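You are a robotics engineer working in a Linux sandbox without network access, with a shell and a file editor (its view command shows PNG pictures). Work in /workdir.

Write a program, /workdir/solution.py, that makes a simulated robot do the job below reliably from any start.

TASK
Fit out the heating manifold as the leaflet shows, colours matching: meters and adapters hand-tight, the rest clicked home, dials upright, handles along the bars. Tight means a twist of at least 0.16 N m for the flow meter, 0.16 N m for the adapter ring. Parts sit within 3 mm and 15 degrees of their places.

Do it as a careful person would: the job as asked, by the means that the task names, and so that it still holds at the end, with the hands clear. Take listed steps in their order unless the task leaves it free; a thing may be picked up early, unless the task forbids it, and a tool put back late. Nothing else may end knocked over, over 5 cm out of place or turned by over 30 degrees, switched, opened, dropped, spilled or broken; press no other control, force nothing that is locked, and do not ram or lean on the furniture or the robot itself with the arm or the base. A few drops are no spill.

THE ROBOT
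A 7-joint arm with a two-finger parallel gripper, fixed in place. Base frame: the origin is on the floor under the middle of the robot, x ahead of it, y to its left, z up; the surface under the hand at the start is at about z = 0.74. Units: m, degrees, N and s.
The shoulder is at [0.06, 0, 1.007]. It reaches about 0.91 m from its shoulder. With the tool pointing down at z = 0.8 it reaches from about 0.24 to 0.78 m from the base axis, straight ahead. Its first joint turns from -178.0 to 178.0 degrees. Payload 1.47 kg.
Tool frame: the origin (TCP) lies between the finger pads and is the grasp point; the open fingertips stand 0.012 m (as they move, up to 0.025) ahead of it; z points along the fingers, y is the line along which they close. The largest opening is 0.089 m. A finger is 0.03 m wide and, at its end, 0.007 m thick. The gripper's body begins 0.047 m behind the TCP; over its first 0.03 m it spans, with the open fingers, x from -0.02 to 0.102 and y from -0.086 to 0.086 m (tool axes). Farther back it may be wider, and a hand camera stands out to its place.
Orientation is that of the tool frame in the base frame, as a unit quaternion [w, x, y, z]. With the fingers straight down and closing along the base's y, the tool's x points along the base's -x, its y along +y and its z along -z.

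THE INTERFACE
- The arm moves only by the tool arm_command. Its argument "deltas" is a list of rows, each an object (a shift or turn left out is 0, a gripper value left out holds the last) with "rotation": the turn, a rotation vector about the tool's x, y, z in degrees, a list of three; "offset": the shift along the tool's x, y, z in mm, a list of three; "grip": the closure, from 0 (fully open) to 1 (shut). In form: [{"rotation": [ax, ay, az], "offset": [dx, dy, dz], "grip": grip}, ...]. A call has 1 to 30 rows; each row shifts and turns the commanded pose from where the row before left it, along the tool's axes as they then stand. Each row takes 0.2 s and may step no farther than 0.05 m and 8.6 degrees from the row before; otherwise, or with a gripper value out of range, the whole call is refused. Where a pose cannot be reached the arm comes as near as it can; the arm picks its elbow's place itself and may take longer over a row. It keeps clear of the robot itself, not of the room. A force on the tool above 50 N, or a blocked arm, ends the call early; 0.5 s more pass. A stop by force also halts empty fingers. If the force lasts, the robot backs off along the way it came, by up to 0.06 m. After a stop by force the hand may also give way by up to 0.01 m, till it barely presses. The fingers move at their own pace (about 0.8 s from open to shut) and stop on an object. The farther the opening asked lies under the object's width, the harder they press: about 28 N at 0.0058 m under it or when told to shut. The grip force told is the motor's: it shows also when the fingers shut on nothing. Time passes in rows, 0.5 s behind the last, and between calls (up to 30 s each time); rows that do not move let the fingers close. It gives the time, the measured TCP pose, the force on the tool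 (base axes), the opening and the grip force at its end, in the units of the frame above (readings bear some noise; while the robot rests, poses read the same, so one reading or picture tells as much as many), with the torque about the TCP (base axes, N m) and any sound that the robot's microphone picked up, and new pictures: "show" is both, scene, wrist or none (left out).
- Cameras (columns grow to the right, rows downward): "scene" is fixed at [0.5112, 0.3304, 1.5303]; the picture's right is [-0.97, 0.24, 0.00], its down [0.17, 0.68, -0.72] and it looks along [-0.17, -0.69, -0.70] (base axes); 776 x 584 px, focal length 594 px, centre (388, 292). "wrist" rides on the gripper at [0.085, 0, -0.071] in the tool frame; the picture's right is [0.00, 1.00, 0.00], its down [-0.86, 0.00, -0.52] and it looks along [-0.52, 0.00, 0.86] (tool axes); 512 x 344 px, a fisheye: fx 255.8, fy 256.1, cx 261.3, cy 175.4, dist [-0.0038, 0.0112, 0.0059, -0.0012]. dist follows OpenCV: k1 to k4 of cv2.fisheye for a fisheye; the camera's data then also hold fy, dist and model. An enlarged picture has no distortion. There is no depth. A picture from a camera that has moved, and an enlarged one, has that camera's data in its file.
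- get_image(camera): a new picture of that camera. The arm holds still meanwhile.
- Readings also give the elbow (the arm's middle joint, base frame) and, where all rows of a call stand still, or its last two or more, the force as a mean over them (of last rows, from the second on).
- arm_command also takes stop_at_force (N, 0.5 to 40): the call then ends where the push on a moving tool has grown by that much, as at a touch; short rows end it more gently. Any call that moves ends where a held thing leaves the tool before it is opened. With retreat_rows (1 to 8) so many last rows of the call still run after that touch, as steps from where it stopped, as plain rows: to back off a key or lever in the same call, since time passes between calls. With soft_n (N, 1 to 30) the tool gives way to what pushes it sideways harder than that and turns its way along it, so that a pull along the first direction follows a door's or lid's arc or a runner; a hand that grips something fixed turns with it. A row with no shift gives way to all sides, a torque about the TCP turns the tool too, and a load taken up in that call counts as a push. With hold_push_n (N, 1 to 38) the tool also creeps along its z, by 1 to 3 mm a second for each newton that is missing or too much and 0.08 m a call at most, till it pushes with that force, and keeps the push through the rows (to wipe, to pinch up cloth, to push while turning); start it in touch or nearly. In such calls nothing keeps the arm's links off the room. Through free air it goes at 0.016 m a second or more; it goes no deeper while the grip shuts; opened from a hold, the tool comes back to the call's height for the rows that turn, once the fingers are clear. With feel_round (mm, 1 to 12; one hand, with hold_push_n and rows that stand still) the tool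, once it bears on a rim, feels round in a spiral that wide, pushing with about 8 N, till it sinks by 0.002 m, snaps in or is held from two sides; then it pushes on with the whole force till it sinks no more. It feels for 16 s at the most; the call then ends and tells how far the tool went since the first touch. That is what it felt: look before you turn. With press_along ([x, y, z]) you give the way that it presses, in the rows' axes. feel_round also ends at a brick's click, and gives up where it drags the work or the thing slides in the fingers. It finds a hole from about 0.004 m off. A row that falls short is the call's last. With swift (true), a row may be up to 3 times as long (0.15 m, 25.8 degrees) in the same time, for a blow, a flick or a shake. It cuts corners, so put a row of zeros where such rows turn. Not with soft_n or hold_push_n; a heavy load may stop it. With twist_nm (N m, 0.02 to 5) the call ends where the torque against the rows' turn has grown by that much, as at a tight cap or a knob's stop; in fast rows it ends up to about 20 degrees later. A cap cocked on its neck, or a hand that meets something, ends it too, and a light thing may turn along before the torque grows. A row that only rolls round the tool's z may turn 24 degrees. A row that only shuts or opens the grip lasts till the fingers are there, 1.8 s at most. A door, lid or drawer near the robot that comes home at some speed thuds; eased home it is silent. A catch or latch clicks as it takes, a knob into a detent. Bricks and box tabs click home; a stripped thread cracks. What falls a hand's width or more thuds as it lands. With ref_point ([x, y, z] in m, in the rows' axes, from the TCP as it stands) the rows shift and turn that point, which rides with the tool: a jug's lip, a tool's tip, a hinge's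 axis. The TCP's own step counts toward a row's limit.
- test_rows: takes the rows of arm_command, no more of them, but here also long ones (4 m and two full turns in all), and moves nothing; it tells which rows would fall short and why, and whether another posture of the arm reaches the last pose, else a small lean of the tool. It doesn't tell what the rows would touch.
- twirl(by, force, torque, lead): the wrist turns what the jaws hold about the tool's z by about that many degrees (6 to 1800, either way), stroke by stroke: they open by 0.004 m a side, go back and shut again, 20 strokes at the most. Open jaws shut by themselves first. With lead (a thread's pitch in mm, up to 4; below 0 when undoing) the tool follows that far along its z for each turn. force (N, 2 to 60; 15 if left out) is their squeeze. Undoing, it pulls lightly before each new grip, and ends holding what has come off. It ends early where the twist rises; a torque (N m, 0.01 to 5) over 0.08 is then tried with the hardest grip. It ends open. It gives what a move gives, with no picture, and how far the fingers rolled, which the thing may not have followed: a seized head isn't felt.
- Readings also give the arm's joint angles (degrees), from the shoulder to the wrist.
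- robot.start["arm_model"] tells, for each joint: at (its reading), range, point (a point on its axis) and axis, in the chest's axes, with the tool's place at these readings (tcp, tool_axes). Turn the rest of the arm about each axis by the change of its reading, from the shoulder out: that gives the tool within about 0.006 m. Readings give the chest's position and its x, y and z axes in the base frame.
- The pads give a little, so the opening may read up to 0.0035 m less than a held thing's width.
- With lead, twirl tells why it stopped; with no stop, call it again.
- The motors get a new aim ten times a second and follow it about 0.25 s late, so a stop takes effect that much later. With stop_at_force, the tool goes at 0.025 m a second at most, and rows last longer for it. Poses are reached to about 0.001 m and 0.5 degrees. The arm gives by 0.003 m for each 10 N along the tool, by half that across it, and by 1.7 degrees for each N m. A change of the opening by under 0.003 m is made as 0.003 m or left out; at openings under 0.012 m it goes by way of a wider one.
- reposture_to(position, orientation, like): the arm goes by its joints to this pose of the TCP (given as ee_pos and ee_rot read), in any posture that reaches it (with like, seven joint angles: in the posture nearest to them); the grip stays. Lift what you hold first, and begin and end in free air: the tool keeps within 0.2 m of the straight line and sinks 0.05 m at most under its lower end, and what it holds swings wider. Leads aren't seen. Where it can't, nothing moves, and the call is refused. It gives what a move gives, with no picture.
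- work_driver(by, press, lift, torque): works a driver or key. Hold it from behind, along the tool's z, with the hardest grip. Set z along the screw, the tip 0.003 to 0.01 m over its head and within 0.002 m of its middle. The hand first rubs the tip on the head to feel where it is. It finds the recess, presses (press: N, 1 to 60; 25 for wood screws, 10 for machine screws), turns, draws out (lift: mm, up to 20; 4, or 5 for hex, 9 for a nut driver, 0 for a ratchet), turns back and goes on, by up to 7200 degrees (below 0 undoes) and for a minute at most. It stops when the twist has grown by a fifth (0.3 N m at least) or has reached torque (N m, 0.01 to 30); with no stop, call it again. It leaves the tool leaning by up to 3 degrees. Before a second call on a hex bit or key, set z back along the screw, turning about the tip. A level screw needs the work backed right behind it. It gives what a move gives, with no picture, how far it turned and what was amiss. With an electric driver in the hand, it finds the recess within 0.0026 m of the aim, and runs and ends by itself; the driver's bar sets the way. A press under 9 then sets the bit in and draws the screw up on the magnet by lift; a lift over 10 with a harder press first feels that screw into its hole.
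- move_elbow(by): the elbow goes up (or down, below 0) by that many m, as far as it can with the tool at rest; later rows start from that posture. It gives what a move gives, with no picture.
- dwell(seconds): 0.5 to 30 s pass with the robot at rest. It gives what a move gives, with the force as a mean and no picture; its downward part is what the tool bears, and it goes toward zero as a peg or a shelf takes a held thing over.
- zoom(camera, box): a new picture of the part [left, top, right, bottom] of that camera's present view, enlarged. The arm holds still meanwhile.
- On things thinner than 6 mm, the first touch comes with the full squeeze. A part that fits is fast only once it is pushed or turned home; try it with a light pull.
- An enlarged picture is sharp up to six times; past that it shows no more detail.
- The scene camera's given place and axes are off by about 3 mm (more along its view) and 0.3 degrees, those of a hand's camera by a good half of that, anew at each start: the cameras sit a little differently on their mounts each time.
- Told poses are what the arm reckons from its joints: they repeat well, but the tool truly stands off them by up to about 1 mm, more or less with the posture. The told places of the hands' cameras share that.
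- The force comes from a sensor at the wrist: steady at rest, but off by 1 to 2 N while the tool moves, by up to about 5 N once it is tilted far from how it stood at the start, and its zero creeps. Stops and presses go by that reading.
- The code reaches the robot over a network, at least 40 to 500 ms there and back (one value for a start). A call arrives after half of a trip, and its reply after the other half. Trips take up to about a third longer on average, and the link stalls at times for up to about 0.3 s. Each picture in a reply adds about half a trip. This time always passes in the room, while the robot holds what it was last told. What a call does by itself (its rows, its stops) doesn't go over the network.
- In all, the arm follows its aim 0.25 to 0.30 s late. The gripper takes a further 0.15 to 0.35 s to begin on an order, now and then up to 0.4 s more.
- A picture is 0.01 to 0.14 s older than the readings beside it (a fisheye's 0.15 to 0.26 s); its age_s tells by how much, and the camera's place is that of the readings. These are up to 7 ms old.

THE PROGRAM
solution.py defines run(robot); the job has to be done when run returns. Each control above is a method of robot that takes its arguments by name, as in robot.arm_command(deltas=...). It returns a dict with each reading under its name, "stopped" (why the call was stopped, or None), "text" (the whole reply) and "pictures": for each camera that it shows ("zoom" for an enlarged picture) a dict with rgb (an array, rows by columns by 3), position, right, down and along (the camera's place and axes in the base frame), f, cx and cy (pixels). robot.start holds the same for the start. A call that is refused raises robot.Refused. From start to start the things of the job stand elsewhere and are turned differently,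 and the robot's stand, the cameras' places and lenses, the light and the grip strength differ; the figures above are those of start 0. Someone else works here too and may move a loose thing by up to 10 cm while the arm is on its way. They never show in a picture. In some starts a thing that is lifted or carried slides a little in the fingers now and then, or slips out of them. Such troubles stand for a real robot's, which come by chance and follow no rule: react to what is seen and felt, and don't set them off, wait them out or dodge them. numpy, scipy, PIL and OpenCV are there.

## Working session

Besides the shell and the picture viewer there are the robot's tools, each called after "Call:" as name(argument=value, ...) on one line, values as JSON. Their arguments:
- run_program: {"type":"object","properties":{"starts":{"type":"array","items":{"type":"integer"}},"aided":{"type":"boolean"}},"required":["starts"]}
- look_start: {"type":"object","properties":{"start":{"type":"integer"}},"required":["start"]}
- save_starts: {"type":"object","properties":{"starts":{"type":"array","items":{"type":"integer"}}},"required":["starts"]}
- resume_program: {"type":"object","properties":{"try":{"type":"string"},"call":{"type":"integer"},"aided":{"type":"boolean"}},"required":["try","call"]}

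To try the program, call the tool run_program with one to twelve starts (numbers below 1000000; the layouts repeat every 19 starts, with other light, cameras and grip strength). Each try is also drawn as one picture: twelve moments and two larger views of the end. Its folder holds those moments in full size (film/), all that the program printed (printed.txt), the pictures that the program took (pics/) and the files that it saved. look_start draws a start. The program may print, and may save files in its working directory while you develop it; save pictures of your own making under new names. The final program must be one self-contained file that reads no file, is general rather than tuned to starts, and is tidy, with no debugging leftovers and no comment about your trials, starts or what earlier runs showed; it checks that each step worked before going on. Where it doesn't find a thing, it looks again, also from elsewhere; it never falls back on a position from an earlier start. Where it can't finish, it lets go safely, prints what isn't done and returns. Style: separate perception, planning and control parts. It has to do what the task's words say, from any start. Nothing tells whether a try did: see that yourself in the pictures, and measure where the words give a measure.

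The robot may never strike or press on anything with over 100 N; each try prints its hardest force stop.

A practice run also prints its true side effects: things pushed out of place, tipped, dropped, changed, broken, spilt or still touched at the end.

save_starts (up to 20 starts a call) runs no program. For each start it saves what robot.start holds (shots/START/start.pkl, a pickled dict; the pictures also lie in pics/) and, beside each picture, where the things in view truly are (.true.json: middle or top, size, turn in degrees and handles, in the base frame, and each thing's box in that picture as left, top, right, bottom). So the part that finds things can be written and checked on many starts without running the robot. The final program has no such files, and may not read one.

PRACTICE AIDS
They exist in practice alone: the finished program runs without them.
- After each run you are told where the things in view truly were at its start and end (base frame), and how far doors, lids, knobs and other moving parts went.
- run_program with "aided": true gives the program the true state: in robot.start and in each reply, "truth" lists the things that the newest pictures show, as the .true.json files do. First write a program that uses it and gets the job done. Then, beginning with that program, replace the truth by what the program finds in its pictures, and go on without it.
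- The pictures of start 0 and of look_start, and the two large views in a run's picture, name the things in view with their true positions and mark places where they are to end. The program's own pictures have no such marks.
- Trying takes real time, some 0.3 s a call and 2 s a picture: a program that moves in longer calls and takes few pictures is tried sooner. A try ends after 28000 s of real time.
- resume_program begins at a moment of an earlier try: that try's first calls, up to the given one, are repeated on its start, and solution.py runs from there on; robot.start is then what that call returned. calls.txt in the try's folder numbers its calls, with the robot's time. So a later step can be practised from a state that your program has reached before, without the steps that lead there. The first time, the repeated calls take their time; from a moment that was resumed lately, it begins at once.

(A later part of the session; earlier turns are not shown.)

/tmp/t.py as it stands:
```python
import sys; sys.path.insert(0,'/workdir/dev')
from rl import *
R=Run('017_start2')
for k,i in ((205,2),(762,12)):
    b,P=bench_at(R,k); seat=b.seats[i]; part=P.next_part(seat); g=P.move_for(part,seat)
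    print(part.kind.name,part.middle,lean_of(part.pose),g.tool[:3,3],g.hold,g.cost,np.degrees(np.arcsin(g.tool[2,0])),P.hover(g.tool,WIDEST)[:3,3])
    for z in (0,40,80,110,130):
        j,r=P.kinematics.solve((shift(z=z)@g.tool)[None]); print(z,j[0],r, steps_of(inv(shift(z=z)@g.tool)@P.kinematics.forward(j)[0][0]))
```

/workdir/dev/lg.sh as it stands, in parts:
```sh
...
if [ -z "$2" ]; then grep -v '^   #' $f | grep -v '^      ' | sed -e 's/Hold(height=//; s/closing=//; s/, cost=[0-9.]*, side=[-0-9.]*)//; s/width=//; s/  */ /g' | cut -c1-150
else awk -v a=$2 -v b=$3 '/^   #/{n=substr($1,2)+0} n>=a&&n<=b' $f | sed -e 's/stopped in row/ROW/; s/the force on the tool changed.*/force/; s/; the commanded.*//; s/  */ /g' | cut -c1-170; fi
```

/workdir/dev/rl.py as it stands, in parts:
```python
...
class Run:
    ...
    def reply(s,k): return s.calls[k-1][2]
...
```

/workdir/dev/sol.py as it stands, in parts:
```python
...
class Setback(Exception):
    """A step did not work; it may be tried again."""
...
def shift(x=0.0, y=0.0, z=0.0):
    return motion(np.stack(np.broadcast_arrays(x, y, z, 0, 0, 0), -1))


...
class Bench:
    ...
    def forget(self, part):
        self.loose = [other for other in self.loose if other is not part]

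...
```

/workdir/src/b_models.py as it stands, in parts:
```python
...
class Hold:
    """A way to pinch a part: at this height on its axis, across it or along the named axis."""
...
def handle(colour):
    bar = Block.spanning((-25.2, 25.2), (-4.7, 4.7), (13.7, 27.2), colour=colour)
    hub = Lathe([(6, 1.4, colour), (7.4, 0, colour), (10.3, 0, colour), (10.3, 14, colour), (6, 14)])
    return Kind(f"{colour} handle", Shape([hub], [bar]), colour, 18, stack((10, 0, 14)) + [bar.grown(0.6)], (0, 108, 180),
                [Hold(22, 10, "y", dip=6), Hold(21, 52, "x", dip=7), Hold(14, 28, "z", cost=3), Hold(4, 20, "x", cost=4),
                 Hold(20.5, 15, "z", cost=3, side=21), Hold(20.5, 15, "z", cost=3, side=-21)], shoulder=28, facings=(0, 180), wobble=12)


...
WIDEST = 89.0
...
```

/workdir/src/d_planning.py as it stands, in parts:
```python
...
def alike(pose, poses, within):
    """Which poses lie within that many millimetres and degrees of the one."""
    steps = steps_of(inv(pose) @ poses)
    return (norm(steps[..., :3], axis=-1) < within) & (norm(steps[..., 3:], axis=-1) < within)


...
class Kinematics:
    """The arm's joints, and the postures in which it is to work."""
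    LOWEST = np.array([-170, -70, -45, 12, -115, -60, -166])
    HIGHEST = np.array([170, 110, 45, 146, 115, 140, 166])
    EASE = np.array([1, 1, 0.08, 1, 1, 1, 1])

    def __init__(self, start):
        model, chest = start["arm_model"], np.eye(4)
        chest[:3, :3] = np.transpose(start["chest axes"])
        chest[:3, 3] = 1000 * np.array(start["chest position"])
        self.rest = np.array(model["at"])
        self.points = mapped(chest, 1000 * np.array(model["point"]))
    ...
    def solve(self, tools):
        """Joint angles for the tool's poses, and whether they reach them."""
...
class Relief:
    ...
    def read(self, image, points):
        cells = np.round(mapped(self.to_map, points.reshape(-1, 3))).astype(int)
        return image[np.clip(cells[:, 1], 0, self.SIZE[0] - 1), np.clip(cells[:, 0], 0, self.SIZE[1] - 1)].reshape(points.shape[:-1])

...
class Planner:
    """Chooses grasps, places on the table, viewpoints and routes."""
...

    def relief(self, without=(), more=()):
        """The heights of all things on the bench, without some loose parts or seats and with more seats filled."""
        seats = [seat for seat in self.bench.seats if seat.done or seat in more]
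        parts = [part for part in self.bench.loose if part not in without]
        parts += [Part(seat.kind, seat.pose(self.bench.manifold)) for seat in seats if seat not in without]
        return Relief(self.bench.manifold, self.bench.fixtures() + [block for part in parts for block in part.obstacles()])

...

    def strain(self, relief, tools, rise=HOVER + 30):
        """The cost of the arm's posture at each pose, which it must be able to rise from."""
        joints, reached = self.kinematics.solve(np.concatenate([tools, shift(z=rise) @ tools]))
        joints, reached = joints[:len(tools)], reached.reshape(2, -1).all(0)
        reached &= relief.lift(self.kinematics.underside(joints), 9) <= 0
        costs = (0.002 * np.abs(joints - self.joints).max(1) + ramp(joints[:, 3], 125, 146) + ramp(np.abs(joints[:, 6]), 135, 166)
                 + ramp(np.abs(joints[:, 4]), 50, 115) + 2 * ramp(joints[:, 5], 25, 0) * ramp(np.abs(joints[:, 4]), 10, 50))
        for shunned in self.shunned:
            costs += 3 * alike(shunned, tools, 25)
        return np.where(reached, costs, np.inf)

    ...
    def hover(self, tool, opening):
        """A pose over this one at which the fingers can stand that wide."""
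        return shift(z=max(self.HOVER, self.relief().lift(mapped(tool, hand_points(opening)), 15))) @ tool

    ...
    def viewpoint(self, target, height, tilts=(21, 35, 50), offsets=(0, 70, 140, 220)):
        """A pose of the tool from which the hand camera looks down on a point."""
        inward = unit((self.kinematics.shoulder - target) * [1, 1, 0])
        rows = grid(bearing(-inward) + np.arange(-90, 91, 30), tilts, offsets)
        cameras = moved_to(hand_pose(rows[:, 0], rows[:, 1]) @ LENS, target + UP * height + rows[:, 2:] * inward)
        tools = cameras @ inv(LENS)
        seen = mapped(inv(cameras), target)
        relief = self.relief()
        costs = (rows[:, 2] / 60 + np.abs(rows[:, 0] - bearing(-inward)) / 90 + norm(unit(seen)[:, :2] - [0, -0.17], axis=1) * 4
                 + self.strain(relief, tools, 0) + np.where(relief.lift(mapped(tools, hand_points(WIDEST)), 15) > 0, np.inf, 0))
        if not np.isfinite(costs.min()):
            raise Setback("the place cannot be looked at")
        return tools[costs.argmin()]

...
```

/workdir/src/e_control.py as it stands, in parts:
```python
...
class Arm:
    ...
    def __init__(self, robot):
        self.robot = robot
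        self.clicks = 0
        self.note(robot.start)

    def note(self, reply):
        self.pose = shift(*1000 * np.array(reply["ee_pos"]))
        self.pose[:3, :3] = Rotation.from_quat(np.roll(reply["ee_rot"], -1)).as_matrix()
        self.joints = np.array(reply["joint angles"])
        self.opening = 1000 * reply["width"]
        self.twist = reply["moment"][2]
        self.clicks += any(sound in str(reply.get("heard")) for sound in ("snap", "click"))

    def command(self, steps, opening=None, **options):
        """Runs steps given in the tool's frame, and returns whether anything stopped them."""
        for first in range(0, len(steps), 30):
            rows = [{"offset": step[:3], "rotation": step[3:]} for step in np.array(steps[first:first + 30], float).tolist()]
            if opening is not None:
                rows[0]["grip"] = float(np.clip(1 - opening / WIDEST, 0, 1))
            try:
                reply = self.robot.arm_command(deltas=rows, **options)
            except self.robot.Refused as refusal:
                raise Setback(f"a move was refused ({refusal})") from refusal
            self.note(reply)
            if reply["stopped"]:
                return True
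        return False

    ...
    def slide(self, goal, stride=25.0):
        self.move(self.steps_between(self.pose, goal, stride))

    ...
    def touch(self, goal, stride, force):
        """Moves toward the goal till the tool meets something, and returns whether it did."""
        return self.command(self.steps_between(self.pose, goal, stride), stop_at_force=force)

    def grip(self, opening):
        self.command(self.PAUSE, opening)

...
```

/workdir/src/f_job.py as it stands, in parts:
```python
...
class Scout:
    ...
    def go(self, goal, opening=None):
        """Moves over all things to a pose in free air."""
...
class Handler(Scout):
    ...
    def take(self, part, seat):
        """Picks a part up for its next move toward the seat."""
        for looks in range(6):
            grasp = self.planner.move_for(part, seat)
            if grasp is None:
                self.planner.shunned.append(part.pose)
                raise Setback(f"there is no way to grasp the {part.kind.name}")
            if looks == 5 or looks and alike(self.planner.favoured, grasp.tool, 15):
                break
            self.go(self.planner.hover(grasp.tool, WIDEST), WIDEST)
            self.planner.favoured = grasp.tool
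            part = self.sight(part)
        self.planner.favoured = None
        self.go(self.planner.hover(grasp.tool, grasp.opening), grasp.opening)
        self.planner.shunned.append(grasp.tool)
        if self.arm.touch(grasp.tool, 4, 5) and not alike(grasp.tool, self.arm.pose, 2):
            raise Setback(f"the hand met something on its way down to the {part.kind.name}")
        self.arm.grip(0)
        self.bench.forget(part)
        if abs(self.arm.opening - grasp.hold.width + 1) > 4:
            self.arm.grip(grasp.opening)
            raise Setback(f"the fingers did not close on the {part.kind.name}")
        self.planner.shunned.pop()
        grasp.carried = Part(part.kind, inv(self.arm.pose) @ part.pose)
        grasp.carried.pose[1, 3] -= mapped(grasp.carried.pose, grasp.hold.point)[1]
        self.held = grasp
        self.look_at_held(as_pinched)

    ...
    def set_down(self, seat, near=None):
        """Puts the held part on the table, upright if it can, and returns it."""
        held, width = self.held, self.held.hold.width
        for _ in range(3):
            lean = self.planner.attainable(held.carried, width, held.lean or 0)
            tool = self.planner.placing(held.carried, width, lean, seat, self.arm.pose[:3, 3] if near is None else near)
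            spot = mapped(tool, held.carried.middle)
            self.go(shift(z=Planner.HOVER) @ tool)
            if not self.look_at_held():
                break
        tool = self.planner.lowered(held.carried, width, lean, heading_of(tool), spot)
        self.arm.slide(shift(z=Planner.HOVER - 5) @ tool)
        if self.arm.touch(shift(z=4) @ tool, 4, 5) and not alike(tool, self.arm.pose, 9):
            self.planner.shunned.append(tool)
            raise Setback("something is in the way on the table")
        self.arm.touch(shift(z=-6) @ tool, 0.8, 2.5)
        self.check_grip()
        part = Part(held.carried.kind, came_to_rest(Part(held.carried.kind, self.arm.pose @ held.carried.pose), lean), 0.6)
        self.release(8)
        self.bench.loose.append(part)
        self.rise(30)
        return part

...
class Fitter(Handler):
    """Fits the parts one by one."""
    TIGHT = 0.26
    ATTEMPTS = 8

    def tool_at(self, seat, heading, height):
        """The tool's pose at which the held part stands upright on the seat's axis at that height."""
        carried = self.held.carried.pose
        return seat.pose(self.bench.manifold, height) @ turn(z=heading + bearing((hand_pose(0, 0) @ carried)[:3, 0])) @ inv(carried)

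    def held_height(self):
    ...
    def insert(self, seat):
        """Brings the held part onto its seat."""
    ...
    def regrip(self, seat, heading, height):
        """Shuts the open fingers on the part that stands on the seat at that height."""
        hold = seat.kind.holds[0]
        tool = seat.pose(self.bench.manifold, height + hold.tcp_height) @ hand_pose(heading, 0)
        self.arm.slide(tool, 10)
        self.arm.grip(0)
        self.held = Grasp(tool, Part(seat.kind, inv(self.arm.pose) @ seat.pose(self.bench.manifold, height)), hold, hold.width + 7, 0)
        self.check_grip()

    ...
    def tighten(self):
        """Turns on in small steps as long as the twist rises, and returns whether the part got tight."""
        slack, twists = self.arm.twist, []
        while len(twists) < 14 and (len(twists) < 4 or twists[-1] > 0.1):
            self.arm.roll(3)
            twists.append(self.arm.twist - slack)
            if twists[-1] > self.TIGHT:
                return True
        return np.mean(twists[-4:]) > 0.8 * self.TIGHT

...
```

```bash
cd /workdir && grep -B14 'tighten True turned 1064 Mz 0.49' runs/017_start9/log.txt | sed -e 's/stopped in row/ROW/; s/  */ /g' | cut -c1-130; grep -B14 'tighten True turned 1064 Mz 0.21' runs/017_start3/log.txt | sed -e 's/stopped in row/ROW/; s/  */ /g' | cut -c1-130;  grep -B14 'tighten True turned 1065 Mz 0.38' runs/017_start8/log.txt | sed -e 's/stopped in row/ROW/; s/  */ /g' | cut -c1-130
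```

```text
 #397 t884 n=8 [-62.4 -45.2 77.4] F [-0.3 -0.3 0.3] Mz -0.01 w48.7 j7 -144 
 #398 t885 n=2 [-61.4 -44.9 78.8] F [-0.4 -0.3 0.6] Mz -0.02 w48.7 j7 -144 
 #399 t887 n=1 g=0 [-61.9 -44.6 78.6] F [-0.4 0.1 0.6] Mz -0.05 w40.7 j7 -144 
 #400 t891 twist=0.14 n=15 [-62. -44.5 78.1] F [-0.3 -0.5 0.4] Mz -0.18 w40.7 j7 -30 ROW 14: the torque grew by the amount asked; 
 #401 t892 n=1 g=49 [-62. -44.5 78.1] F [-0.4 -0.5 0.3] Mz -0.02 w48.7 j7 -30 
 #402 t894 n=7 [-62.1 -44.7 78. ] F [-0.3 -0.1 0.3] Mz -0.01 w48.7 j7 -144 
 #403 t896 n=2 [-62.1 -44.5 78.2] F [-0.2 -0.3 0.5] Mz -0.01 w48.7 j7 -143 
 #404 t898 n=1 g=0 [-62.1 -44.5 78.3] F [-0.4 -0.3 0.4] Mz -0.01 w40.7 j7 -143 
 #405 t899 n=2 [-62.1 -44.5 78.3] F [-0.3 -0.7 0.6] Mz 0.16 w40.7 j7 -141 
 #406 t900 n=2 [-62.1 -44.5 78.2] F [-0.5 -0.7 0.3] Mz 0.18 w40.7 j7 -138 
 #407 t902 n=2 [-62.1 -44.5 78.2] F [-0.4 -0.7 0.4] Mz 0.22 w40.7 j7 -135 
 #408 t903 n=2 [-62.1 -44.4 78.2] F [ 0.1 -0.3 0.6] Mz 0.24 w40.7 j7 -133 
 #409 t904 n=2 [-62.1 -44.4 78.1] F [-0.3 -0.7 0.5] Mz 0.24 w40.7 j7 -130 
 #410 t906 n=2 [-62.2 -44.5 78.1] F [-0.4 -0.9 0.5] Mz 0.49 w40.3 j7 -127 
 tighten True turned 1064 Mz 0.49
 #477 t926 n=6 [ 0. -44.8 77.6] F [0.1 0.4 0.2] Mz 0.01 w49.2 j7 53 
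 #478 t926 n=2 [ 0.1 -44.9 77.6] F [0.2 0.5 0.3] Mz 0.01 w49.2 j7 53 
 #479 t928 n=1 g=0 [ 0.1 -45.1 77.9] F [0.3 0.5 0.3] Mz -0.02 w41.6 j7 53 
 #480 t931 twist=0.14 n=11 [ 0.3 -44.5 77.5] F [ 5.1 -0.3 0.2] Mz 0.04 w41.6 j7 142 
 #481 t933 n=1 g=49 [ 0.3 -44.5 77.5] F [0.2 0.4 0.2] Mz 0.01 w48.8 j7 142 
 #482 t935 n=6 [ -0.5 -45.3 77.9] F [-0.1 0.3 0.4] Mz 0.01 w48.8 j7 53 
 #483 t936 n=2 [ 0.3 -45.6 77.6] F [-0.1 0.1 0.5] Mz 0.01 w48.8 j7 53 
 #484 t938 n=1 g=0 [ -0.1 -45.4 78. ] F [-0.2 0.2 0.3] Mz 0.0 w42.0 j7 53 
 #485 t939 twist=0.14 n=11 [ -0.2 -45.2 77.9] F [-0.1 1. 0.3] Mz -0.19 w42.0 j7 70 ROW 4: the torque grew by the amount asked; the
 #486 t941 n=1 g=49 [ -0.2 -45.2 77.9] F [-0.1 0.5 0.2] Mz 0.01 w48.8 j7 69 
 #487 t942 n=2 [ -0.1 -44.6 78.2] F [0.1 0.5 0.5] Mz 0.0 w48.8 j7 54 
 #488 t943 n=2 [ -0.5 -46. 77.9] F [0.2 0.4 0.1] Mz 0.0 w48.8 j7 54 
 #489 t945 n=1 g=0 [ -0.7 -45.7 78.1] F [-0.1 1.8 0.5] Mz -0.06 w40.9 j7 54 
 #490 t946 n=2 [ -0.7 -45.6 78.1] F [-0.8 3.1 1.1] Mz 0.21 w40.9 j7 56 
 tighten True turned 1064 Mz 0.21
 #232 t533 n=15 [ 62.3 44.5 124.3] F [0.1 0.2 0. ] Mz 0.0 w32.8 j7 -141 
 #233 t534 n=2 [ 62.3 44.5 124.3] F [0. 0.2 0.2] Mz 0.0 w32.8 j7 -141 
 #234 t536 n=1 g=0 [ 62. 44.7 124.5] F [0.2 0.4 0.1] Mz -0.01 w25.6 j7 -141 
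 #235 t540 twist=0.14 n=30 [ 62.1 45.4 123.5] F [0.1 0.2 0. ] Mz -0.19 w25.6 j7 14 ROW 18: the torque grew by the amount asked; th
 #236 t542 n=1 g=33 [ 62.1 45.4 123.5] F [0. 0. 0.1] Mz 0.0 w32.4 j7 14 
 #237 t544 n=9 [ 61.9 45.3 123.8] F [-0.2 0. 0.2] Mz 0.0 w32.4 j7 -141 
 #238 t546 n=2 [ 62.6 44.4 122.9] F [-0.2 -0.2 0. ] Mz 0.0 w32.4 j7 -140 
 #239 t547 n=1 g=0 [ 61.8 44.7 123. ] F [ 0.2 0.5 -0.1] Mz 0.03 w25.6 j7 -141 
 #240 t548 n=2 [ 61.8 44.7 123. ] F [0.1 0.5 0.2] Mz 0.21 w25.6 j7 -138 
 #241 t550 n=2 [ 61.8 44.7 123. ] F [ 0.2 -0.1 0. ] Mz 0.25 w25.6 j7 -136 
 #242 t551 n=2 [ 61.7 44.8 123. ] F [-0.1 0.3 -0.1] Mz 0.24 w25.6 j7 -133 
 #243 t552 n=2 [ 61.7 44.8 122.9] F [ 0.1 -0.1 0.1] Mz 0.28 w25.6 j7 -130 
 #244 t553 n=2 [ 61.7 44.8 122.9] F [-0.1 0. -0.1] Mz 0.28 w25.6 j7 -127 
 #245 t555 n=2 [ 61.7 44.8 122.9] F [ 0.1 -0.5 0.1] Mz 0.38 w25.6 j7 -125 
 tighten True turned 1065 Mz 0.38
```

```bash
cd /workdir && python3 - <<'EOF'
def patch(f,pairs):
    s=open(f).read()
    for a,b in pairs:
        assert s.count(a)==1,(f,a,s.count(a)); s=s.replace(a,b)
    open(f,'w').write(s)
patch('src/b_models.py',[('Hold(20.5, 15, "z", cost=3, side=21), Hold(20.5, 15, "z", cost=3, side=-21)','Hold(20.5, 17, "z", cost=3, side=21), Hold(20.5, 17, "z", cost=3, side=-21)')])
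patch('src/d_planning.py',[('''    def strain(self, relief, tools, rise=HOVER + 30):
        """The cost of the arm's posture at each pose, which it must be able to rise from."""
        joints, reached = self.kinematics.solve(np.concatenate([tools, shift(z=rise) @ tools]))
        joints, reached = joints[:len(tools)], reached.reshape(2, -1).all(0)
''','''    def strain(self, relief, tools, rises=(0, 55, 110)):
        """The cost of the arm's posture at each pose, which it must be able to rise from smoothly."""
        joints, reached = self.kinematics.solve(np.concatenate([shift(z=rise) @ tools for rise in rises]))
        joints = joints.reshape(len(rises), len(tools), -1)
        reached = reached.reshape(len(rises), -1).all(0) & (joints[..., 3].max(0) < Kinematics.HIGHEST[3] - 3)
        reached &= (np.abs(np.diff(joints, axis=0)) < 35).all((0, 2))
        joints = joints[0]
'''),('self.strain(relief, tools, 0)','self.strain(relief, tools, [0])'),
('[170, 110, 45, 146, 115, 140, 166]','[170, 110, 45, 148, 115, 140, 166]'),
('''    def relief(self, without''','''    @contextlib.contextmanager
    def trying(self, pose):
        """Shuns a pose from now on if what is done with it fails."""
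        try:
            yield
        except Setback:
            self.shunned.append(pose)
            raise

    def relief(self, without''')])
patch('src/f_job.py',[('''            self.go(self.planner.hover(grasp.tool, WIDEST), WIDEST)
''','''            with self.planner.trying(grasp.tool):
                self.go(self.planner.hover(grasp.tool, WIDEST), WIDEST)
'''),('''        self.go(self.planner.hover(grasp.tool, grasp.opening), grasp.opening)
        self.planner.shunned.append(grasp.tool)
        if self.arm.touch(grasp.tool, 4, 5) and not alike(grasp.tool, self.arm.pose, 2):
            raise Setback(f"the hand met something on its way down to the {part.kind.name}")
        self.arm.grip(0)
        self.bench.forget(part)
        if abs(self.arm.opening - grasp.hold.width + 1) > 4:
            self.arm.grip(grasp.opening)
            raise Setback(f"the fingers did not close on the {part.kind.name}")
        self.planner.shunned.pop()
''','''        with self.planner.trying(grasp.tool):
            self.go(self.planner.hover(grasp.tool, grasp.opening), grasp.opening)
            if self.arm.touch(grasp.tool, 4, 5) and not alike(grasp.tool, self.arm.pose, 2):
                raise Setback(f"the hand met something on its way down to the {part.kind.name}")
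            self.arm.grip(0)
            self.bench.forget(part)
            if abs(self.arm.opening - grasp.hold.width + 1) > 4:
                self.arm.grip(grasp.opening)
                raise Setback(f"the fingers did not close on the {part.kind.name}")
'''),('''            self.go(shift(z=Planner.HOVER) @ tool)
''','''            with self.planner.trying(tool):
                self.go(shift(z=Planner.HOVER) @ tool)
'''),
('''        slack, twists = self.arm.twist, []
''','''        twists = []
'''),('twists.append(self.arm.twist - slack)','twists.append(self.arm.twist)'),
('TIGHT = 0.26','TIGHT = 0.24'),('return np.mean(twists[-4:]) > 0.8 * self.TIGHT','return np.mean(twists[-4:]) > 0.85 * self.TIGHT'),
('''        self.arm.slide(tool, 10)
        self.arm.grip(0)
''','''        self.arm.slide(tool, 10)
        self.arm.tare()
        self.arm.grip(0)
''')])
patch('src/e_control.py',[('''        self.clicks = 0
''','''        self.clicks, self.zero = 0, 0.0
'''),('self.twist = reply["moment"][2]','self.twist = reply["moment"][2] - self.zero'),
('''    def command(self''','''    def tare(self):
        """Takes the present twist for none."""
        self.zero += self.twist

    def command(self''')])
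EOF
python3 dev/build.py dev/trace.py; python3 /tmp/t.py | grep -A3 '^[a-z]'; python3 -c "
import sys; sys.path.insert(0,'dev')
from rl import *
print(Run('017_start2').L['start']['arm_model']['range'])"
```

```text
flow meter [ 386.8 -275.5  752. ] 95.99999999340254 [ 386.7 -296.4  772.7] Hold(height=17, width=26, closing='across', dip=5, cost=0.0, side=0.0) 10.072212646837006 -16.0 [ 386.7 -296.4  852.7]
0 [-46.5  21.   -0.1 123.5  14.8  48.2  32.5] [ True] [-0.  0. -0. -0.  0.  0.]
40 [-46.8  16.1  -0.1 122.7  13.6  53.8  34.1] [ True] [-0.  0. -0.  0.  0.  0.]
80 [-47.   11.8  -0.1 121.   12.6  59.6  35.5] [ True] [-0.  0.  0.  0.  0.  0.]
--
air vent [ 488.8 -309.8  756. ] 90.00000000352792 [ 481.3 -305.5  772.6] Hold(height=32, width=32, closing='across', dip=12, cost=0.0, side=0.0) 8.740006564324213 -32.0 [ 481.3 -305.5  852.6]
0 [-53.   24.5  17.9 141.8   9.3 -17.3 161.6] [ True] [ 0.  0. -0.  0.  0. -0.]
40 [-56.2  17.   23.  142.5  18.7 -10.7 154.7] [ True] [-0.  0.  0.  0.  0. -0.]
80 [-35.    9.4   5.4 139.6  46.5  -1.3 133.4] [ True] [-0.  0. -0.  0.  0.  0.]
[[-175.0, 175.0], [-116.0, 118.0], [-175.0, 175.0], [-3.0, 181.0], [-175.0, 175.0], [-95.0, 178.0], [-175.0, 175.0]]
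```

Call:
run_program(starts=[0,1,5,7,10,11,12,13,14,15,16,17], aided=true)

```text
start 0: the program ran to its end; ended at 1923 s after 937 calls; force stops 0; side effects: none; picture: runs/018_start0/film.png
truly, at the start (base frame, m): flow meter middle [0.196, -0.77, 0.752], turned 109.0 degrees; locking collar middle [0.281, -0.748, 0.748], turned 11.0 degrees; adapter ring middle [0.216, -0.391, 0.749], turned 58.0 degrees; green actuator middle [0.636, -0.408, 0.765], turned -110.0 degrees; flow meter middle [0.486, -0.498, 0.757], turned -14.0 degrees; locking collar middle [0.235, -0.713, 0.748], turned 142.0 degrees; adapter ring middle [0.091, -0.542, 0.749], turned -93.0 degrees; orange actuator middle [0.463, -0.036, 0.765], turned 33.0 degrees; flow meter middle [0.236, -0.529, 0.752], turned 43.0 degrees; locking collar middle [0.152, -0.425, 0.748], turned -159.0 degrees; adapter ring middle [0.048, -0.686, 0.749], turned 25.0 degrees; purple actuator middle [0.688, -0.229, 0.765], turned -58.0 degrees; air vent middle [0.567, -0.453, 0.756], turned -2.0 degrees; red thermometer middle [0.591, -0.081, 0.756], turned -60.0 degrees; red valve handle middle [0.432, -0.259, 0.749], turned -159.0 degrees; blue thermometer middle [0.738, -0.163, 0.756], turned -171.0 degrees
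truly, at the end (base frame, m): flow meter middle [0.386, -0.516, 0.858], turned -73.0 degrees; locking collar middle [0.386, -0.516, 0.844], turned -52.0 degrees; adapter ring middle [0.41, -0.365, 0.802], turned -106.0 degrees; green actuator middle [0.41, -0.365, 0.827], turned -45.0 degrees; flow meter middle [0.474, -0.428, 0.858], turned -12.0 degrees; locking collar middle [0.43, -0.472, 0.844], turned -149.0 degrees; adapter ring middle [0.366, -0.409, 0.802], turned 145.0 degrees; orange actuator middle [0.366, -0.409, 0.827], turned -22.0 degrees; flow meter middle [0.43, -0.472, 0.858], turned 172.0 degrees; locking collar middle [0.474, -0.428, 0.844], turned -160.0 degrees; adapter ring middle [0.323, -0.452, 0.802], turned 30.0 degrees; purple actuator middle [0.323, -0.452, 0.827], turned -77.0 degrees; air vent middle [0.342, -0.56, 0.854], turned 45.0 degrees; red thermometer middle [0.509, -0.393, 0.842], turned -141.0 degrees; red valve handle middle [0.547, -0.356, 0.844], turned -136.0 degrees; blue thermometer middle [0.446, -0.329, 0.81], turned -136.0 degrees
done 17/17, setbacks 1, cpu 185 s

start 1: the program ran to its end; ended at 3854 s after 1815 calls; force stops 0; side effects: none; picture: runs/018_start1/film.png
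truly, at the start (base frame, m): flow meter middle [0.444, -0.11, 0.752], turned 94.0 degrees; locking collar middle [0.743, -0.343, 0.748], turned 62.0 degrees; adapter ring middle [0.592, -0.508, 0.749], turned -122.0 degrees; green actuator middle [0.456, 0.036, 0.765], turned -58.0 degrees; flow meter middle [0.479, -0.502, 0.752], turned -177.0 degrees; locking collar middle [0.79, -0.409, 0.748], turned -137.0 degrees; adapter ring middle [0.735, -0.124, 0.749], turned -157.0 degrees; orange actuator middle [0.523, 0.274, 0.765], turned 25.0 degrees; flow meter middle [0.485, -0.224, 0.752], turned -156.0 degrees; locking collar middle [0.357, -0.361, 0.748], turned 161.0 degrees; adapter ring middle [0.355, -0.155, 0.749], turned -179.0 degrees; purple actuator middle [0.417, 0.268, 0.765], turned -90.0 degrees; air vent middle [0.765, -0.301, 0.756], turned -60.0 degrees; red thermometer middle [0.762, 0.151, 0.756], turned 133.0 degrees; red valve handle middle [0.458, 0.438, 0.749], turned 119.0 degrees; blue thermometer middle [0.692, 0.299, 0.756], turned 125.0 degrees
truly, at the end (base frame, m): flow meter middle [0.638, 0.032, 0.858], turned -122.0 degrees; locking collar middle [0.638, 0.032, 0.844], turned 66.0 degrees; adapter ring middle [0.548, -0.092, 0.802], turned -96.0 degrees; green actuator middle [0.548, 0.032, 0.827], turned -97.0 degrees; locking collar middle [0.638, -0.03, 0.844], turned -89.0 degrees; adapter ring middle [0.548, 0.032, 0.802], turned -10.0 degrees; orange actuator middle [0.548, -0.03, 0.827], turned -40.0 degrees; flow meter middle [0.638, -0.03, 0.858], turned 6.0 degrees; adapter ring middle [0.548, -0.03, 0.802], turned -170.0 degrees; purple actuator middle [0.548, -0.092, 0.827], turned -83.0 degrees; red thermometer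 middle [0.638, 0.082, 0.842], turned -81.0 degrees; red valve handle middle [0.638, 0.135, 0.844], turned -90.0 degrees; blue thermometer middle [0.548, 0.082, 0.81], turned -86.0 degrees; blue valve handle middle [0.548, 0.135, 0.812], turned -91.0 degrees; manifold leaflet middle [0.928, -0.005, 0.873], turned -96.0 degrees
done 16/17, setbacks 13, cpu 940 s

start 5: the program ran to its end; ended at 2068 s after 955 calls; force stops 0; side effects: none; picture: runs/018_start5/film.png
truly, at the start (base frame, m): flow meter middle [0.723, -0.336, 0.752], turned 2.0 degrees; locking collar middle [0.502, -0.242, 0.748], turned 49.0 degrees; adapter ring middle [0.71, -0.057, 0.749], turned 120.0 degrees; green actuator middle [0.805, 0.335, 0.765], turned -119.0 degrees; flow meter middle [0.748, 0.103, 0.752], turned -129.0 degrees; locking collar middle [0.43, 0.059, 0.748], turned 23.0 degrees; adapter ring middle [0.692, -0.224, 0.749], turned -29.0 degrees; orange actuator middle [0.604, 0.419, 0.765], turned 174.0 degrees; flow meter middle [0.524, -0.309, 0.752], turned -174.0 degrees; locking collar middle [0.776, 0.02, 0.748], turned -141.0 degrees; adapter ring middle [0.326, -0.207, 0.749], turned -106.0 degrees; purple actuator middle [0.344, 0.426, 0.765], turned -118.0 degrees; air vent middle [0.419, -0.041, 0.756], turned -123.0 degrees; red thermometer middle [0.421, 0.349, 0.756], turned 9.0 degrees; red valve handle middle [0.708, 0.361, 0.749], turned 155.0 degrees; blue thermometer middle [0.387, 0.225, 0.756], turned 160.0 degrees
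truly, at the end (base frame, m): adapter ring middle [0.548, 0.132, 0.802], turned -80.0 degrees; green actuator middle [0.548, 0.132, 0.827], turned 161.0 degrees; flow meter middle [0.638, 0.132, 0.858], turned 29.0 degrees; locking collar middle [0.638, 0.07, 0.844], turned 91.0 degrees; adapter ring middle [0.548, 0.07, 0.802], turned 109.0 degrees; orange actuator middle [0.548, 0.07, 0.827], turned -165.0 degrees; flow meter middle [0.638, 0.07, 0.858], turned -158.0 degrees; locking collar middle [0.638, 0.132, 0.844], turned 105.0 degrees; adapter ring middle [0.548, 0.008, 0.802], turned -101.0 degrees; purple actuator middle [0.548, 0.008, 0.827], turned -138.0 degrees; red thermometer middle [0.638, 0.182, 0.842], turned -93.0 degrees; red valve handle middle [0.638, 0.235, 0.844], turned -90.0 degrees; blue thermometer middle [0.548, 0.182, 0.81], turned -91.0 degrees; blue valve handle middle [0.548, 0.235, 0.812], turned -90.0 degrees
done 17/17, setbacks 3, cpu 177 s

start 7: the program ran to its end; ended at 2013 s after 929 calls; force stops 0; side effects: none; picture: runs/018_start7/film.png
truly, at the start (base frame, m): flow meter middle [0.734, 0.032, 0.752], turned -10.0 degrees; locking collar middle [0.507, -0.389, 0.748], turned -150.0 degrees; adapter ring middle [0.665, -0.343, 0.749], turned 135.0 degrees; green actuator middle [0.834, 0.26, 0.765], turned 144.0 degrees; flow meter middle [0.733, -0.178, 0.752], turned -75.0 degrees; locking collar middle [0.764, -0.31, 0.748], turned -54.0 degrees; adapter ring middle [0.449, -0.474, 0.749], turned 69.0 degrees; orange actuator middle [0.621, 0.411, 0.765], turned 78.0 degrees; flow meter middle [0.751, -0.441, 0.752], turned 97.0 degrees; locking collar middle [0.764, -0.067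, 0.748], turned 24.0 degrees; adapter ring middle [0.575, -0.361, 0.749], turned -175.0 degrees; purple actuator middle [0.406, 0.379, 0.765], turned -32.0 degrees; air vent middle [0.421, -0.012, 0.756], turned -88.0 degrees; red thermometer middle [0.685, 0.313, 0.756], turned 32.0 degrees; red valve handle middle [0.75, 0.278, 0.749], turned -110.0 degrees; blue thermometer middle [0.47, 0.268, 0.756], turned 136.0 degrees
truly, at the end (base frame, m): flow meter middle [0.638, 0.032, 0.858], turned -165.0 degrees; locking collar middle [0.638, -0.092, 0.844], turned -106.0 degrees; adapter ring middle [0.548, -0.03, 0.802], turned 28.0 degrees; green actuator middle [0.548, 0.032, 0.827], turned 0.0 degrees; flow meter middle [0.638, -0.03, 0.858], turned 161.0 degrees; locking collar middle [0.638, -0.03, 0.844], turned 55.0 degrees; adapter ring middle [0.548, -0.092, 0.802], turned 117.0 degrees; orange actuator middle [0.548, -0.03, 0.827], turned 72.0 degrees; flow meter middle [0.638, -0.092, 0.858], turned -52.0 degrees; locking collar middle [0.638, 0.032, 0.844], turned 47.0 degrees; adapter ring middle [0.548, 0.032, 0.802], turned -91.0 degrees; purple actuator middle [0.548, -0.092, 0.827], turned -157.0 degrees; air vent middle [0.638, -0.154, 0.854], turned -137.0 degrees; red thermometer middle [0.638, 0.082, 0.842], turned -94.0 degrees; red valve handle middle [0.638, 0.135, 0.844], turned -90.0 degrees; blue thermometer middle [0.548, 0.082, 0.81], turned -95.0 degrees
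done 17/17, setbacks 2, cpu 231 s

start 10: the program ran to its end; ended at 3063 s after 1437 calls; force stops 0; side effects: none; picture: runs/018_start10/film.png
truly, at the start (base frame, m): flow meter middle [0.622, -0.384, 0.752], turned 100.0 degrees; locking collar middle [0.77, -0.186, 0.748], turned -148.0 degrees; adapter ring middle [0.363, -0.228, 0.749], turned -39.0 degrees; green actuator middle [0.449, -0.014, 0.765], turned 142.0 degrees; flow meter middle [0.672, -0.31, 0.752], turned -124.0 degrees; locking collar middle [0.534, -0.496, 0.748], turned 98.0 degrees; adapter ring middle [0.386, -0.515, 0.749], turned 24.0 degrees; orange actuator middle [0.784, 0.222, 0.765], turned -61.0 degrees; flow meter middle [0.753, -0.462, 0.752], turned -29.0 degrees; locking collar middle [0.703, -0.188, 0.748], turned 108.0 degrees; adapter ring middle [0.774, -0.27, 0.749], turned 13.0 degrees; purple actuator middle [0.52, 0.204, 0.765], turned 165.0 degrees; air vent middle [0.481, -0.244, 0.756], turned 43.0 degrees; red thermometer middle [0.596, 0.31, 0.756], turned -169.0 degrees; red valve handle middle [0.695, -0.061, 0.749], turned 70.0 degrees; blue thermometer middle [0.754, 0.059, 0.756], turned 75.0 degrees
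truly, at the end (base frame, m): flow meter middle [0.638, -0.13, 0.858], turned -67.0 degrees; locking collar middle [0.638, -0.13, 0.844], turned -69.0 degrees; adapter ring middle [0.548, -0.13, 0.802], turned -35.0 degrees; green actuator middle [0.486, 0.039, 0.765], turned 86.0 degrees; flow meter middle [0.638, -0.068, 0.858], turned -177.0 degrees; locking collar middle [0.638, -0.192, 0.844], turned 109.0 degrees; adapter ring middle [0.548, -0.192, 0.802], turned 91.0 degrees; orange actuator middle [0.548, -0.13, 0.827], turned 9.0 degrees; flow meter middle [0.638, -0.192, 0.858], turned -44.0 degrees; locking collar middle [0.638, -0.068, 0.844], turned 122.0 degrees; adapter ring middle [0.548, -0.068, 0.802], turned 147.0 degrees; purple actuator middle [0.548, -0.192, 0.827], turned 90.0 degrees; red thermometer middle [0.638, -0.018, 0.842], turned -88.0 degrees; red valve handle middle [0.638, 0.035, 0.844], turned -90.0 degrees; blue thermometer middle [0.548, -0.018, 0.81], turned -92.0 degrees; blue valve handle middle [0.548, 0.035, 0.812], turned -90.0 degrees
done 16/17, setbacks 11, cpu 798 s

start 11: the program ran to its end; ended at 2186 s after 1032 calls; force stops 0; side effects: none; picture: runs/018_start11/film.png
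truly, at the start (base frame, m): flow meter middle [0.741, -0.048, 0.752], turned 75.0 degrees; locking collar middle [0.766, -0.206, 0.748], turned -76.0 degrees; adapter ring middle [0.667, -0.525, 0.749], turned -129.0 degrees; green actuator middle [0.448, 0.338, 0.765], turned -166.0 degrees; flow meter middle [0.445, -0.057, 0.752], turned -148.0 degrees; locking collar middle [0.704, -0.122, 0.748], turned -95.0 degrees; adapter ring middle [0.668, -0.363, 0.749], turned -70.0 degrees; orange actuator middle [0.763, 0.184, 0.765], turned -87.0 degrees; flow meter middle [0.35, -0.176, 0.752], turned 121.0 degrees; locking collar middle [0.512, -0.372, 0.748], turned 154.0 degrees; adapter ring middle [0.475, -0.453, 0.749], turned -69.0 degrees; purple actuator middle [0.739, 0.068, 0.765], turned 34.0 degrees; air vent middle [0.393, -0.394, 0.756], turned 147.0 degrees; red thermometer middle [0.683, 0.346, 0.756], turned -31.0 degrees; red valve handle middle [0.603, 0.308, 0.749], turned 53.0 degrees; blue thermometer middle [0.781, 0.38, 0.756], turned -83.0 degrees
truly, at the end (base frame, m): flow meter middle [0.638, 0.032, 0.858], turned -59.0 degrees; locking collar middle [0.638, -0.092, 0.844], turned 26.0 degrees; adapter ring middle [0.548, -0.03, 0.802], turned 159.0 degrees; green actuator middle [0.548, 0.032, 0.827], turned 134.0 degrees; flow meter middle [0.638, -0.03, 0.858], turned 6.0 degrees; locking collar middle [0.638, 0.032, 0.844], turned -111.0 degrees; adapter ring middle [0.548, -0.092, 0.802], turned 78.0 degrees; orange actuator middle [0.548, -0.03, 0.827], turned -159.0 degrees; locking collar middle [0.638, -0.03, 0.844], turned 155.0 degrees; adapter ring middle [0.548, 0.032, 0.802], turned 62.0 degrees; purple actuator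 middle [0.548, -0.092, 0.827], turned -50.0 degrees; air vent middle [0.638, -0.154, 0.854], turned 19.0 degrees; red thermometer middle [0.638, 0.082, 0.842], turned -86.0 degrees; red valve handle middle [0.638, 0.135, 0.844], turned -90.0 degrees; blue thermometer middle [0.548, 0.082, 0.81], turned -89.0 degrees; blue valve handle middle [0.548, 0.135, 0.812], turned 90.0 degrees
done 17/17, setbacks 6, cpu 230 s

start 12: the program ran to its end; ended at 1755 s after 929 calls; force stops 0; side effects: none; picture: runs/018_start12/film.png
truly, at the start (base frame, m): flow meter middle [0.603, -0.252, 0.752], turned -149.0 degrees; locking collar middle [0.47, 0.047, 0.748], turned -115.0 degrees; adapter ring middle [0.444, -0.047, 0.749], turned -121.0 degrees; green actuator middle [0.403, 0.492, 0.765], turned 56.0 degrees; flow meter middle [0.34, -0.202, 0.752], turned -134.0 degrees; locking collar middle [0.749, -0.184, 0.748], turned -33.0 degrees; adapter ring middle [0.545, -0.239, 0.749], turned 158.0 degrees; orange actuator middle [0.774, 0.178, 0.765], turned 77.0 degrees; flow meter middle [0.694, -0.05, 0.752], turned 9.0 degrees; locking collar middle [0.532, -0.112, 0.748], turned 133.0 degrees; adapter ring middle [0.78, -0.341, 0.749], turned -102.0 degrees; purple actuator middle [0.472, 0.343, 0.765], turned 82.0 degrees; air vent middle [0.766, -0.234, 0.756], turned -1.0 degrees; red thermometer middle [0.617, 0.448, 0.756], turned -72.0 degrees; red valve handle middle [0.417, 0.15, 0.749], turned 110.0 degrees; blue valve handle middle [0.662, 0.555, 0.749], turned 178.0 degrees
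truly, at the end (base frame, m): flow meter middle [0.638, 0.07, 0.858], turned -43.0 degrees; locking collar middle [0.638, 0.132, 0.844], turned -63.0 degrees; adapter ring middle [0.548, 0.132, 0.802], turned 61.0 degrees; green actuator middle [0.548, 0.132, 0.827], turned 10.0 degrees; flow meter middle [0.638, 0.008, 0.858], turned 15.0 degrees; locking collar middle [0.638, 0.008, 0.844], turned 16.0 degrees; adapter ring middle [0.548, 0.07, 0.802], turned -125.0 degrees; orange actuator middle [0.548, 0.07, 0.827], turned 21.0 degrees; flow meter middle [0.638, 0.132, 0.858], turned -158.0 degrees; locking collar middle [0.638, 0.07, 0.844], turned 164.0 degrees; adapter ring middle [0.548, 0.008, 0.802], turned 141.0 degrees; purple actuator middle [0.548, 0.008, 0.827], turned 67.0 degrees; air vent middle [0.638, -0.054, 0.854], turned 43.0 degrees; red thermometer middle [0.638, 0.182, 0.842], turned -88.0 degrees; red valve handle middle [0.638, 0.235, 0.844], turned -90.0 degrees; blue thermometer middle [0.548, 0.182, 0.81], turned -94.0 degrees
done 17/17, setbacks 0, cpu 185 s

start 13: the program ran to its end; ended at 2087 s after 914 calls; force stops 0; side effects: none; picture: runs/018_start13/film.png
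truly, at the start (base frame, m): flow meter middle [0.71, -0.395, 0.752], turned -133.0 degrees; locking collar middle [0.431, -0.26, 0.748], turned 64.0 degrees; adapter ring middle [0.662, -0.465, 0.749], turned 81.0 degrees; green actuator middle [0.407, 0.253, 0.765], turned 4.0 degrees; flow meter middle [0.741, 0.011, 0.752], turned -136.0 degrees; locking collar middle [0.724, -0.202, 0.748], turned 125.0 degrees; adapter ring middle [0.596, -0.347, 0.749], turned -47.0 degrees; orange actuator middle [0.584, 0.429, 0.765], turned -95.0 degrees; flow meter middle [0.512, -0.377, 0.752], turned 118.0 degrees; locking collar middle [0.369, -0.405, 0.748], turned 116.0 degrees; adapter ring middle [0.596, -0.421, 0.749], turned 62.0 degrees; purple actuator middle [0.53, 0.288, 0.765], turned 43.0 degrees; air vent middle [0.549, -0.513, 0.756], turned -142.0 degrees; red thermometer middle [0.349, -0.017, 0.756], turned 111.0 degrees; red valve handle middle [0.787, 0.151, 0.749], turned 146.0 degrees; blue thermometer middle [0.692, 0.21, 0.756], turned -62.0 degrees
truly, at the end (base frame, m): locking collar middle [0.638, -0.08, 0.844], turned 112.0 degrees; green actuator middle [0.548, -0.018, 0.827], turned -36.0 degrees; flow meter middle [0.638, -0.018, 0.858], turned -94.0 degrees; locking collar middle [0.638, -0.018, 0.844], turned 108.0 degrees; orange actuator middle [0.548, -0.08, 0.827], turned 160.0 degrees; flow meter middle [0.638, -0.08, 0.858], turned 114.0 degrees; purple actuator middle [0.548, -0.142, 0.827], turned -2.0 degrees; red thermometer middle [0.638, 0.032, 0.842], turned -87.0 degrees; red valve handle middle [0.638, 0.085, 0.844], turned -90.0 degrees; blue thermometer middle [0.548, 0.032, 0.81], turned -90.0 degrees; blue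 valve handle middle [0.548, 0.085, 0.812], turned -90.0 degrees; manifold leaflet middle [0.934, -0.093, 0.873], turned -91.0 degrees
done 17/17, setbacks 0, cpu 174 s

start 14: the program ran to its end; ended at 3928 s after 1780 calls; force stops 0; side effects: ufh handle0 on the floor; picture: runs/018_start14/film.png
truly, at the start (base frame, m): flow meter middle [0.435, 0.091, 0.752], turned 107.0 degrees; locking collar middle [0.35, -0.253, 0.748], turned 120.0 degrees; adapter ring middle [0.449, -0.304, 0.749], turned 52.0 degrees; green actuator middle [0.757, 0.177, 0.765], turned 97.0 degrees; flow meter middle [0.831, -0.265, 0.752], turned -94.0 degrees; locking collar middle [0.41, -0.094, 0.748], turned -92.0 degrees; adapter ring middle [0.553, -0.381, 0.749], turned -86.0 degrees; orange actuator middle [0.539, 0.296, 0.765], turned 167.0 degrees; flow meter middle [0.496, -0.151, 0.752], turned -148.0 degrees; locking collar middle [0.634, -0.465, 0.748], turned 79.0 degrees; adapter ring middle [0.372, -0.178, 0.749], turned 49.0 degrees; purple actuator middle [0.5, 0.198, 0.765], turned 52.0 degrees; air vent middle [0.761, -0.034, 0.756], turned 29.0 degrees; red thermometer middle [0.627, 0.49, 0.756], turned -13.0 degrees; red valve handle middle [0.367, 0.144, 0.749], turned -101.0 degrees; blue thermometer middle [0.774, 0.066, 0.756], turned 164.0 degrees
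truly, at the end (base frame, m): flow meter middle [0.638, 0.032, 0.858], turned 129.0 degrees; locking collar middle [0.638, -0.03, 0.844], turned -124.0 degrees; adapter ring middle [0.548, -0.03, 0.802], turned -75.0 degrees; green actuator middle [0.548, 0.032, 0.827], turned 22.0 degrees; flow meter middle [0.638, -0.03, 0.858], turned -167.0 degrees; locking collar middle [0.638, 0.032, 0.844], turned -11.0 degrees; adapter ring middle [0.548, -0.092, 0.802], turned -40.0 degrees; orange actuator middle [0.548, -0.03, 0.827], turned 109.0 degrees; flow meter middle [0.638, -0.092, 0.858], turned -161.0 degrees; locking collar middle [0.638, -0.092, 0.844], turned 175.0 degrees; adapter ring middle [0.548, 0.032, 0.802], turned -105.0 degrees; purple actuator middle [0.548, -0.092, 0.827], turned 47.0 degrees; air vent middle [0.638, -0.154, 0.854], turned 96.0 degrees; red thermometer middle [0.638, 0.082, 0.842], turned -89.0 degrees; blue thermometer middle [0.548, 0.082, 0.81], turned -92.0 degrees; blue valve handle middle [0.548, 0.135, 0.812], turned -90.0 degrees
done 16/17, setbacks 10, cpu 571 s

start 15: the program ran to its end; ended at 1924 s after 957 calls; force stops 0; side effects: none; picture: runs/018_start15/film.png
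truly, at the start (base frame, m): flow meter middle [0.448, 0.055, 0.752], turned -44.0 degrees; locking collar middle [0.675, -0.42, 0.748], turned -119.0 degrees; adapter ring middle [0.392, -0.195, 0.749], turned 157.0 degrees; green actuator middle [0.38, -0.004, 0.765], turned 111.0 degrees; flow meter middle [0.756, -0.189, 0.752], turned 50.0 degrees; locking collar middle [0.736, -0.132, 0.748], turned 3.0 degrees; adapter ring middle [0.777, -0.354, 0.749], turned -51.0 degrees; orange actuator middle [0.744, 0.094, 0.765], turned 61.0 degrees; flow meter middle [0.766, -0.271, 0.752], turned 39.0 degrees; locking collar middle [0.463, -0.244, 0.748], turned 162.0 degrees; adapter ring middle [0.499, -0.413, 0.749], turned 173.0 degrees; purple actuator middle [0.509, 0.286, 0.765], turned 86.0 degrees; air vent middle [0.603, -0.431, 0.756], turned 47.0 degrees; red thermometer middle [0.734, -0.071, 0.756], turned -14.0 degrees; red valve handle middle [0.749, 0.0, 0.749], turned -5.0 degrees; blue thermometer middle [0.662, 0.272, 0.756], turned -131.0 degrees
truly, at the end (base frame, m): flow meter middle [0.638, -0.018, 0.858], turned -156.0 degrees; adapter ring middle [0.548, -0.018, 0.802], turned -134.0 degrees; green actuator middle [0.548, -0.018, 0.827], turned 96.0 degrees; flow meter middle [0.638, -0.08, 0.858], turned 72.0 degrees; locking collar middle [0.638, -0.018, 0.844], turned -28.0 degrees; adapter ring middle [0.548, -0.142, 0.802], turned -70.0 degrees; orange actuator middle [0.548, -0.08, 0.827], turned 35.0 degrees; locking collar middle [0.638, -0.08, 0.844], turned -162.0 degrees; adapter ring middle [0.548, -0.08, 0.802], turned 33.0 degrees; purple actuator middle [0.548, -0.142, 0.827], turned 80.0 degrees; red thermometer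 middle [0.638, 0.032, 0.842], turned -91.0 degrees; red valve handle middle [0.638, 0.085, 0.844], turned -90.0 degrees; blue thermometer middle [0.548, 0.032, 0.81], turned -87.0 degrees; blue valve handle middle [0.548, 0.085, 0.812], turned 90.0 degrees; manifold leaflet middle [0.916, -0.088, 0.873], turned -87.0 degrees
done 17/17, setbacks 2, cpu 196 s

start 16: the program ran to its end; ended at 1872 s after 958 calls; force stops 0; side effects: none; picture: runs/018_start16/film.png
truly, at the start (base frame, m): flow meter middle [0.462, -0.142, 0.752], turned 142.0 degrees; locking collar middle [0.761, -0.342, 0.748], turned -114.0 degrees; adapter ring middle [0.561, -0.504, 0.749], turned 68.0 degrees; green actuator middle [0.697, 0.124, 0.765], turned 73.0 degrees; flow meter middle [0.638, -0.314, 0.752], turned 22.0 degrees; locking collar middle [0.459, -0.012, 0.748], turned -179.0 degrees; adapter ring middle [0.375, -0.441, 0.749], turned 179.0 degrees; orange actuator middle [0.748, 0.198, 0.765], turned 178.0 degrees; locking collar middle [0.434, -0.325, 0.748], turned -17.0 degrees; adapter ring middle [0.778, -0.45, 0.749], turned -128.0 degrees; purple actuator middle [0.593, 0.361, 0.765], turned 119.0 degrees; air vent middle [0.759, -0.088, 0.756], turned 137.0 degrees; red thermometer middle [0.633, 0.465, 0.756], turned -124.0 degrees; red valve handle middle [0.372, 0.288, 0.749], turned 164.0 degrees; blue thermometer middle [0.402, 0.102, 0.756], turned 11.0 degrees; blue valve handle middle [0.759, -0.01, 0.749], turned -18.0 degrees
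truly, at the end (base frame, m): flow meter middle [0.638, 0.032, 0.858], turned 74.0 degrees; locking collar middle [0.638, -0.03, 0.844], turned 107.0 degrees; adapter ring middle [0.548, -0.03, 0.802], turned -59.0 degrees; green actuator middle [0.548, 0.032, 0.827], turned 113.0 degrees; flow meter middle [0.638, -0.03, 0.858], turned 81.0 degrees; locking collar middle [0.638, 0.032, 0.844], turned -164.0 degrees; adapter ring middle [0.548, 0.032, 0.802], turned -103.0 degrees; orange actuator middle [0.548, -0.03, 0.827], turned 62.0 degrees; flow meter middle [0.638, -0.092, 0.858], turned 130.0 degrees; locking collar middle [0.638, -0.092, 0.844], turned -16.0 degrees; adapter ring middle [0.548, -0.092, 0.802], turned -116.0 degrees; purple actuator middle [0.548, -0.092, 0.827], turned 74.0 degrees; air vent middle [0.638, -0.154, 0.854], turned 174.0 degrees; red thermometer middle [0.638, 0.082, 0.842], turned -92.0 degrees; red valve handle middle [0.638, 0.135, 0.844], turned -90.0 degrees; blue thermometer middle [0.548, 0.082, 0.81], turned -95.0 degrees
done 17/17, setbacks 4, cpu 193 s

start 17: the program ran to its end; ended at 40 s after 25 calls; force stops 0; side effects: none; picture: runs/018_start17/film.png
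truly, at the start (base frame, m): flow meter middle [0.389, 0.102, 0.752], turned -137.0 degrees; locking collar middle [0.586, -0.129, 0.748], turned 129.0 degrees; adapter ring middle [0.489, -0.244, 0.749], turned -136.0 degrees; green actuator middle [0.57, 0.629, 0.765], turned -66.0 degrees; flow meter middle [0.487, 0.025, 0.756], turned -149.0 degrees; locking collar middle [0.383, -0.048, 0.748], turned -22.0 degrees; adapter ring middle [0.707, -0.2, 0.749], turned -179.0 degrees; orange actuator middle [0.76, 0.249, 0.765], turned 105.0 degrees; flow meter middle [0.306, -0.012, 0.752], turned 168.0 degrees; locking collar middle [0.725, 0.023, 0.748], turned -116.0 degrees; adapter ring middle [0.747, -0.112, 0.749], turned -117.0 degrees; purple actuator middle [0.587, 0.486, 0.765], turned -6.0 degrees; air vent middle [0.747, 0.186, 0.756], turned -6.0 degrees; red thermometer middle [0.488, 0.13, 0.756], turned 95.0 degrees; red valve handle middle [0.446, 0.205, 0.749], turned -47.0 degrees; blue thermometer middle [0.479, 0.491, 0.756], turned -118.0 degrees
truly, at the end (base frame, m): flow meter middle [0.389, 0.102, 0.752], turned -137.0 degrees; locking collar middle [0.586, -0.129, 0.748], turned 129.0 degrees; adapter ring middle [0.489, -0.244, 0.749], turned -136.0 degrees; green actuator middle [0.57, 0.629, 0.765], turned -66.0 degrees; flow meter middle [0.487, 0.025, 0.756], turned -149.0 degrees; locking collar middle [0.383, -0.048, 0.748], turned -22.0 degrees; adapter ring middle [0.707, -0.2, 0.749], turned -179.0 degrees; orange actuator middle [0.76, 0.249, 0.765], turned 105.0 degrees; flow meter middle [0.306, -0.012, 0.752], turned 168.0 degrees; locking collar middle [0.725, 0.023, 0.748], turned -116.0 degrees; adapter ring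 middle [0.747, -0.112, 0.749], turned -117.0 degrees; purple actuator middle [0.587, 0.486, 0.765], turned -6.0 degrees; air vent middle [0.747, 0.186, 0.756], turned -6.0 degrees; red thermometer middle [0.488, 0.13, 0.756], turned 95.0 degrees; red valve handle middle [0.446, 0.205, 0.749], turned -47.0 degrees; blue thermometer middle [0.479, 0.491, 0.756], turned -118.0 degrees
done 0/17, setbacks 0, cpu 5 s
```

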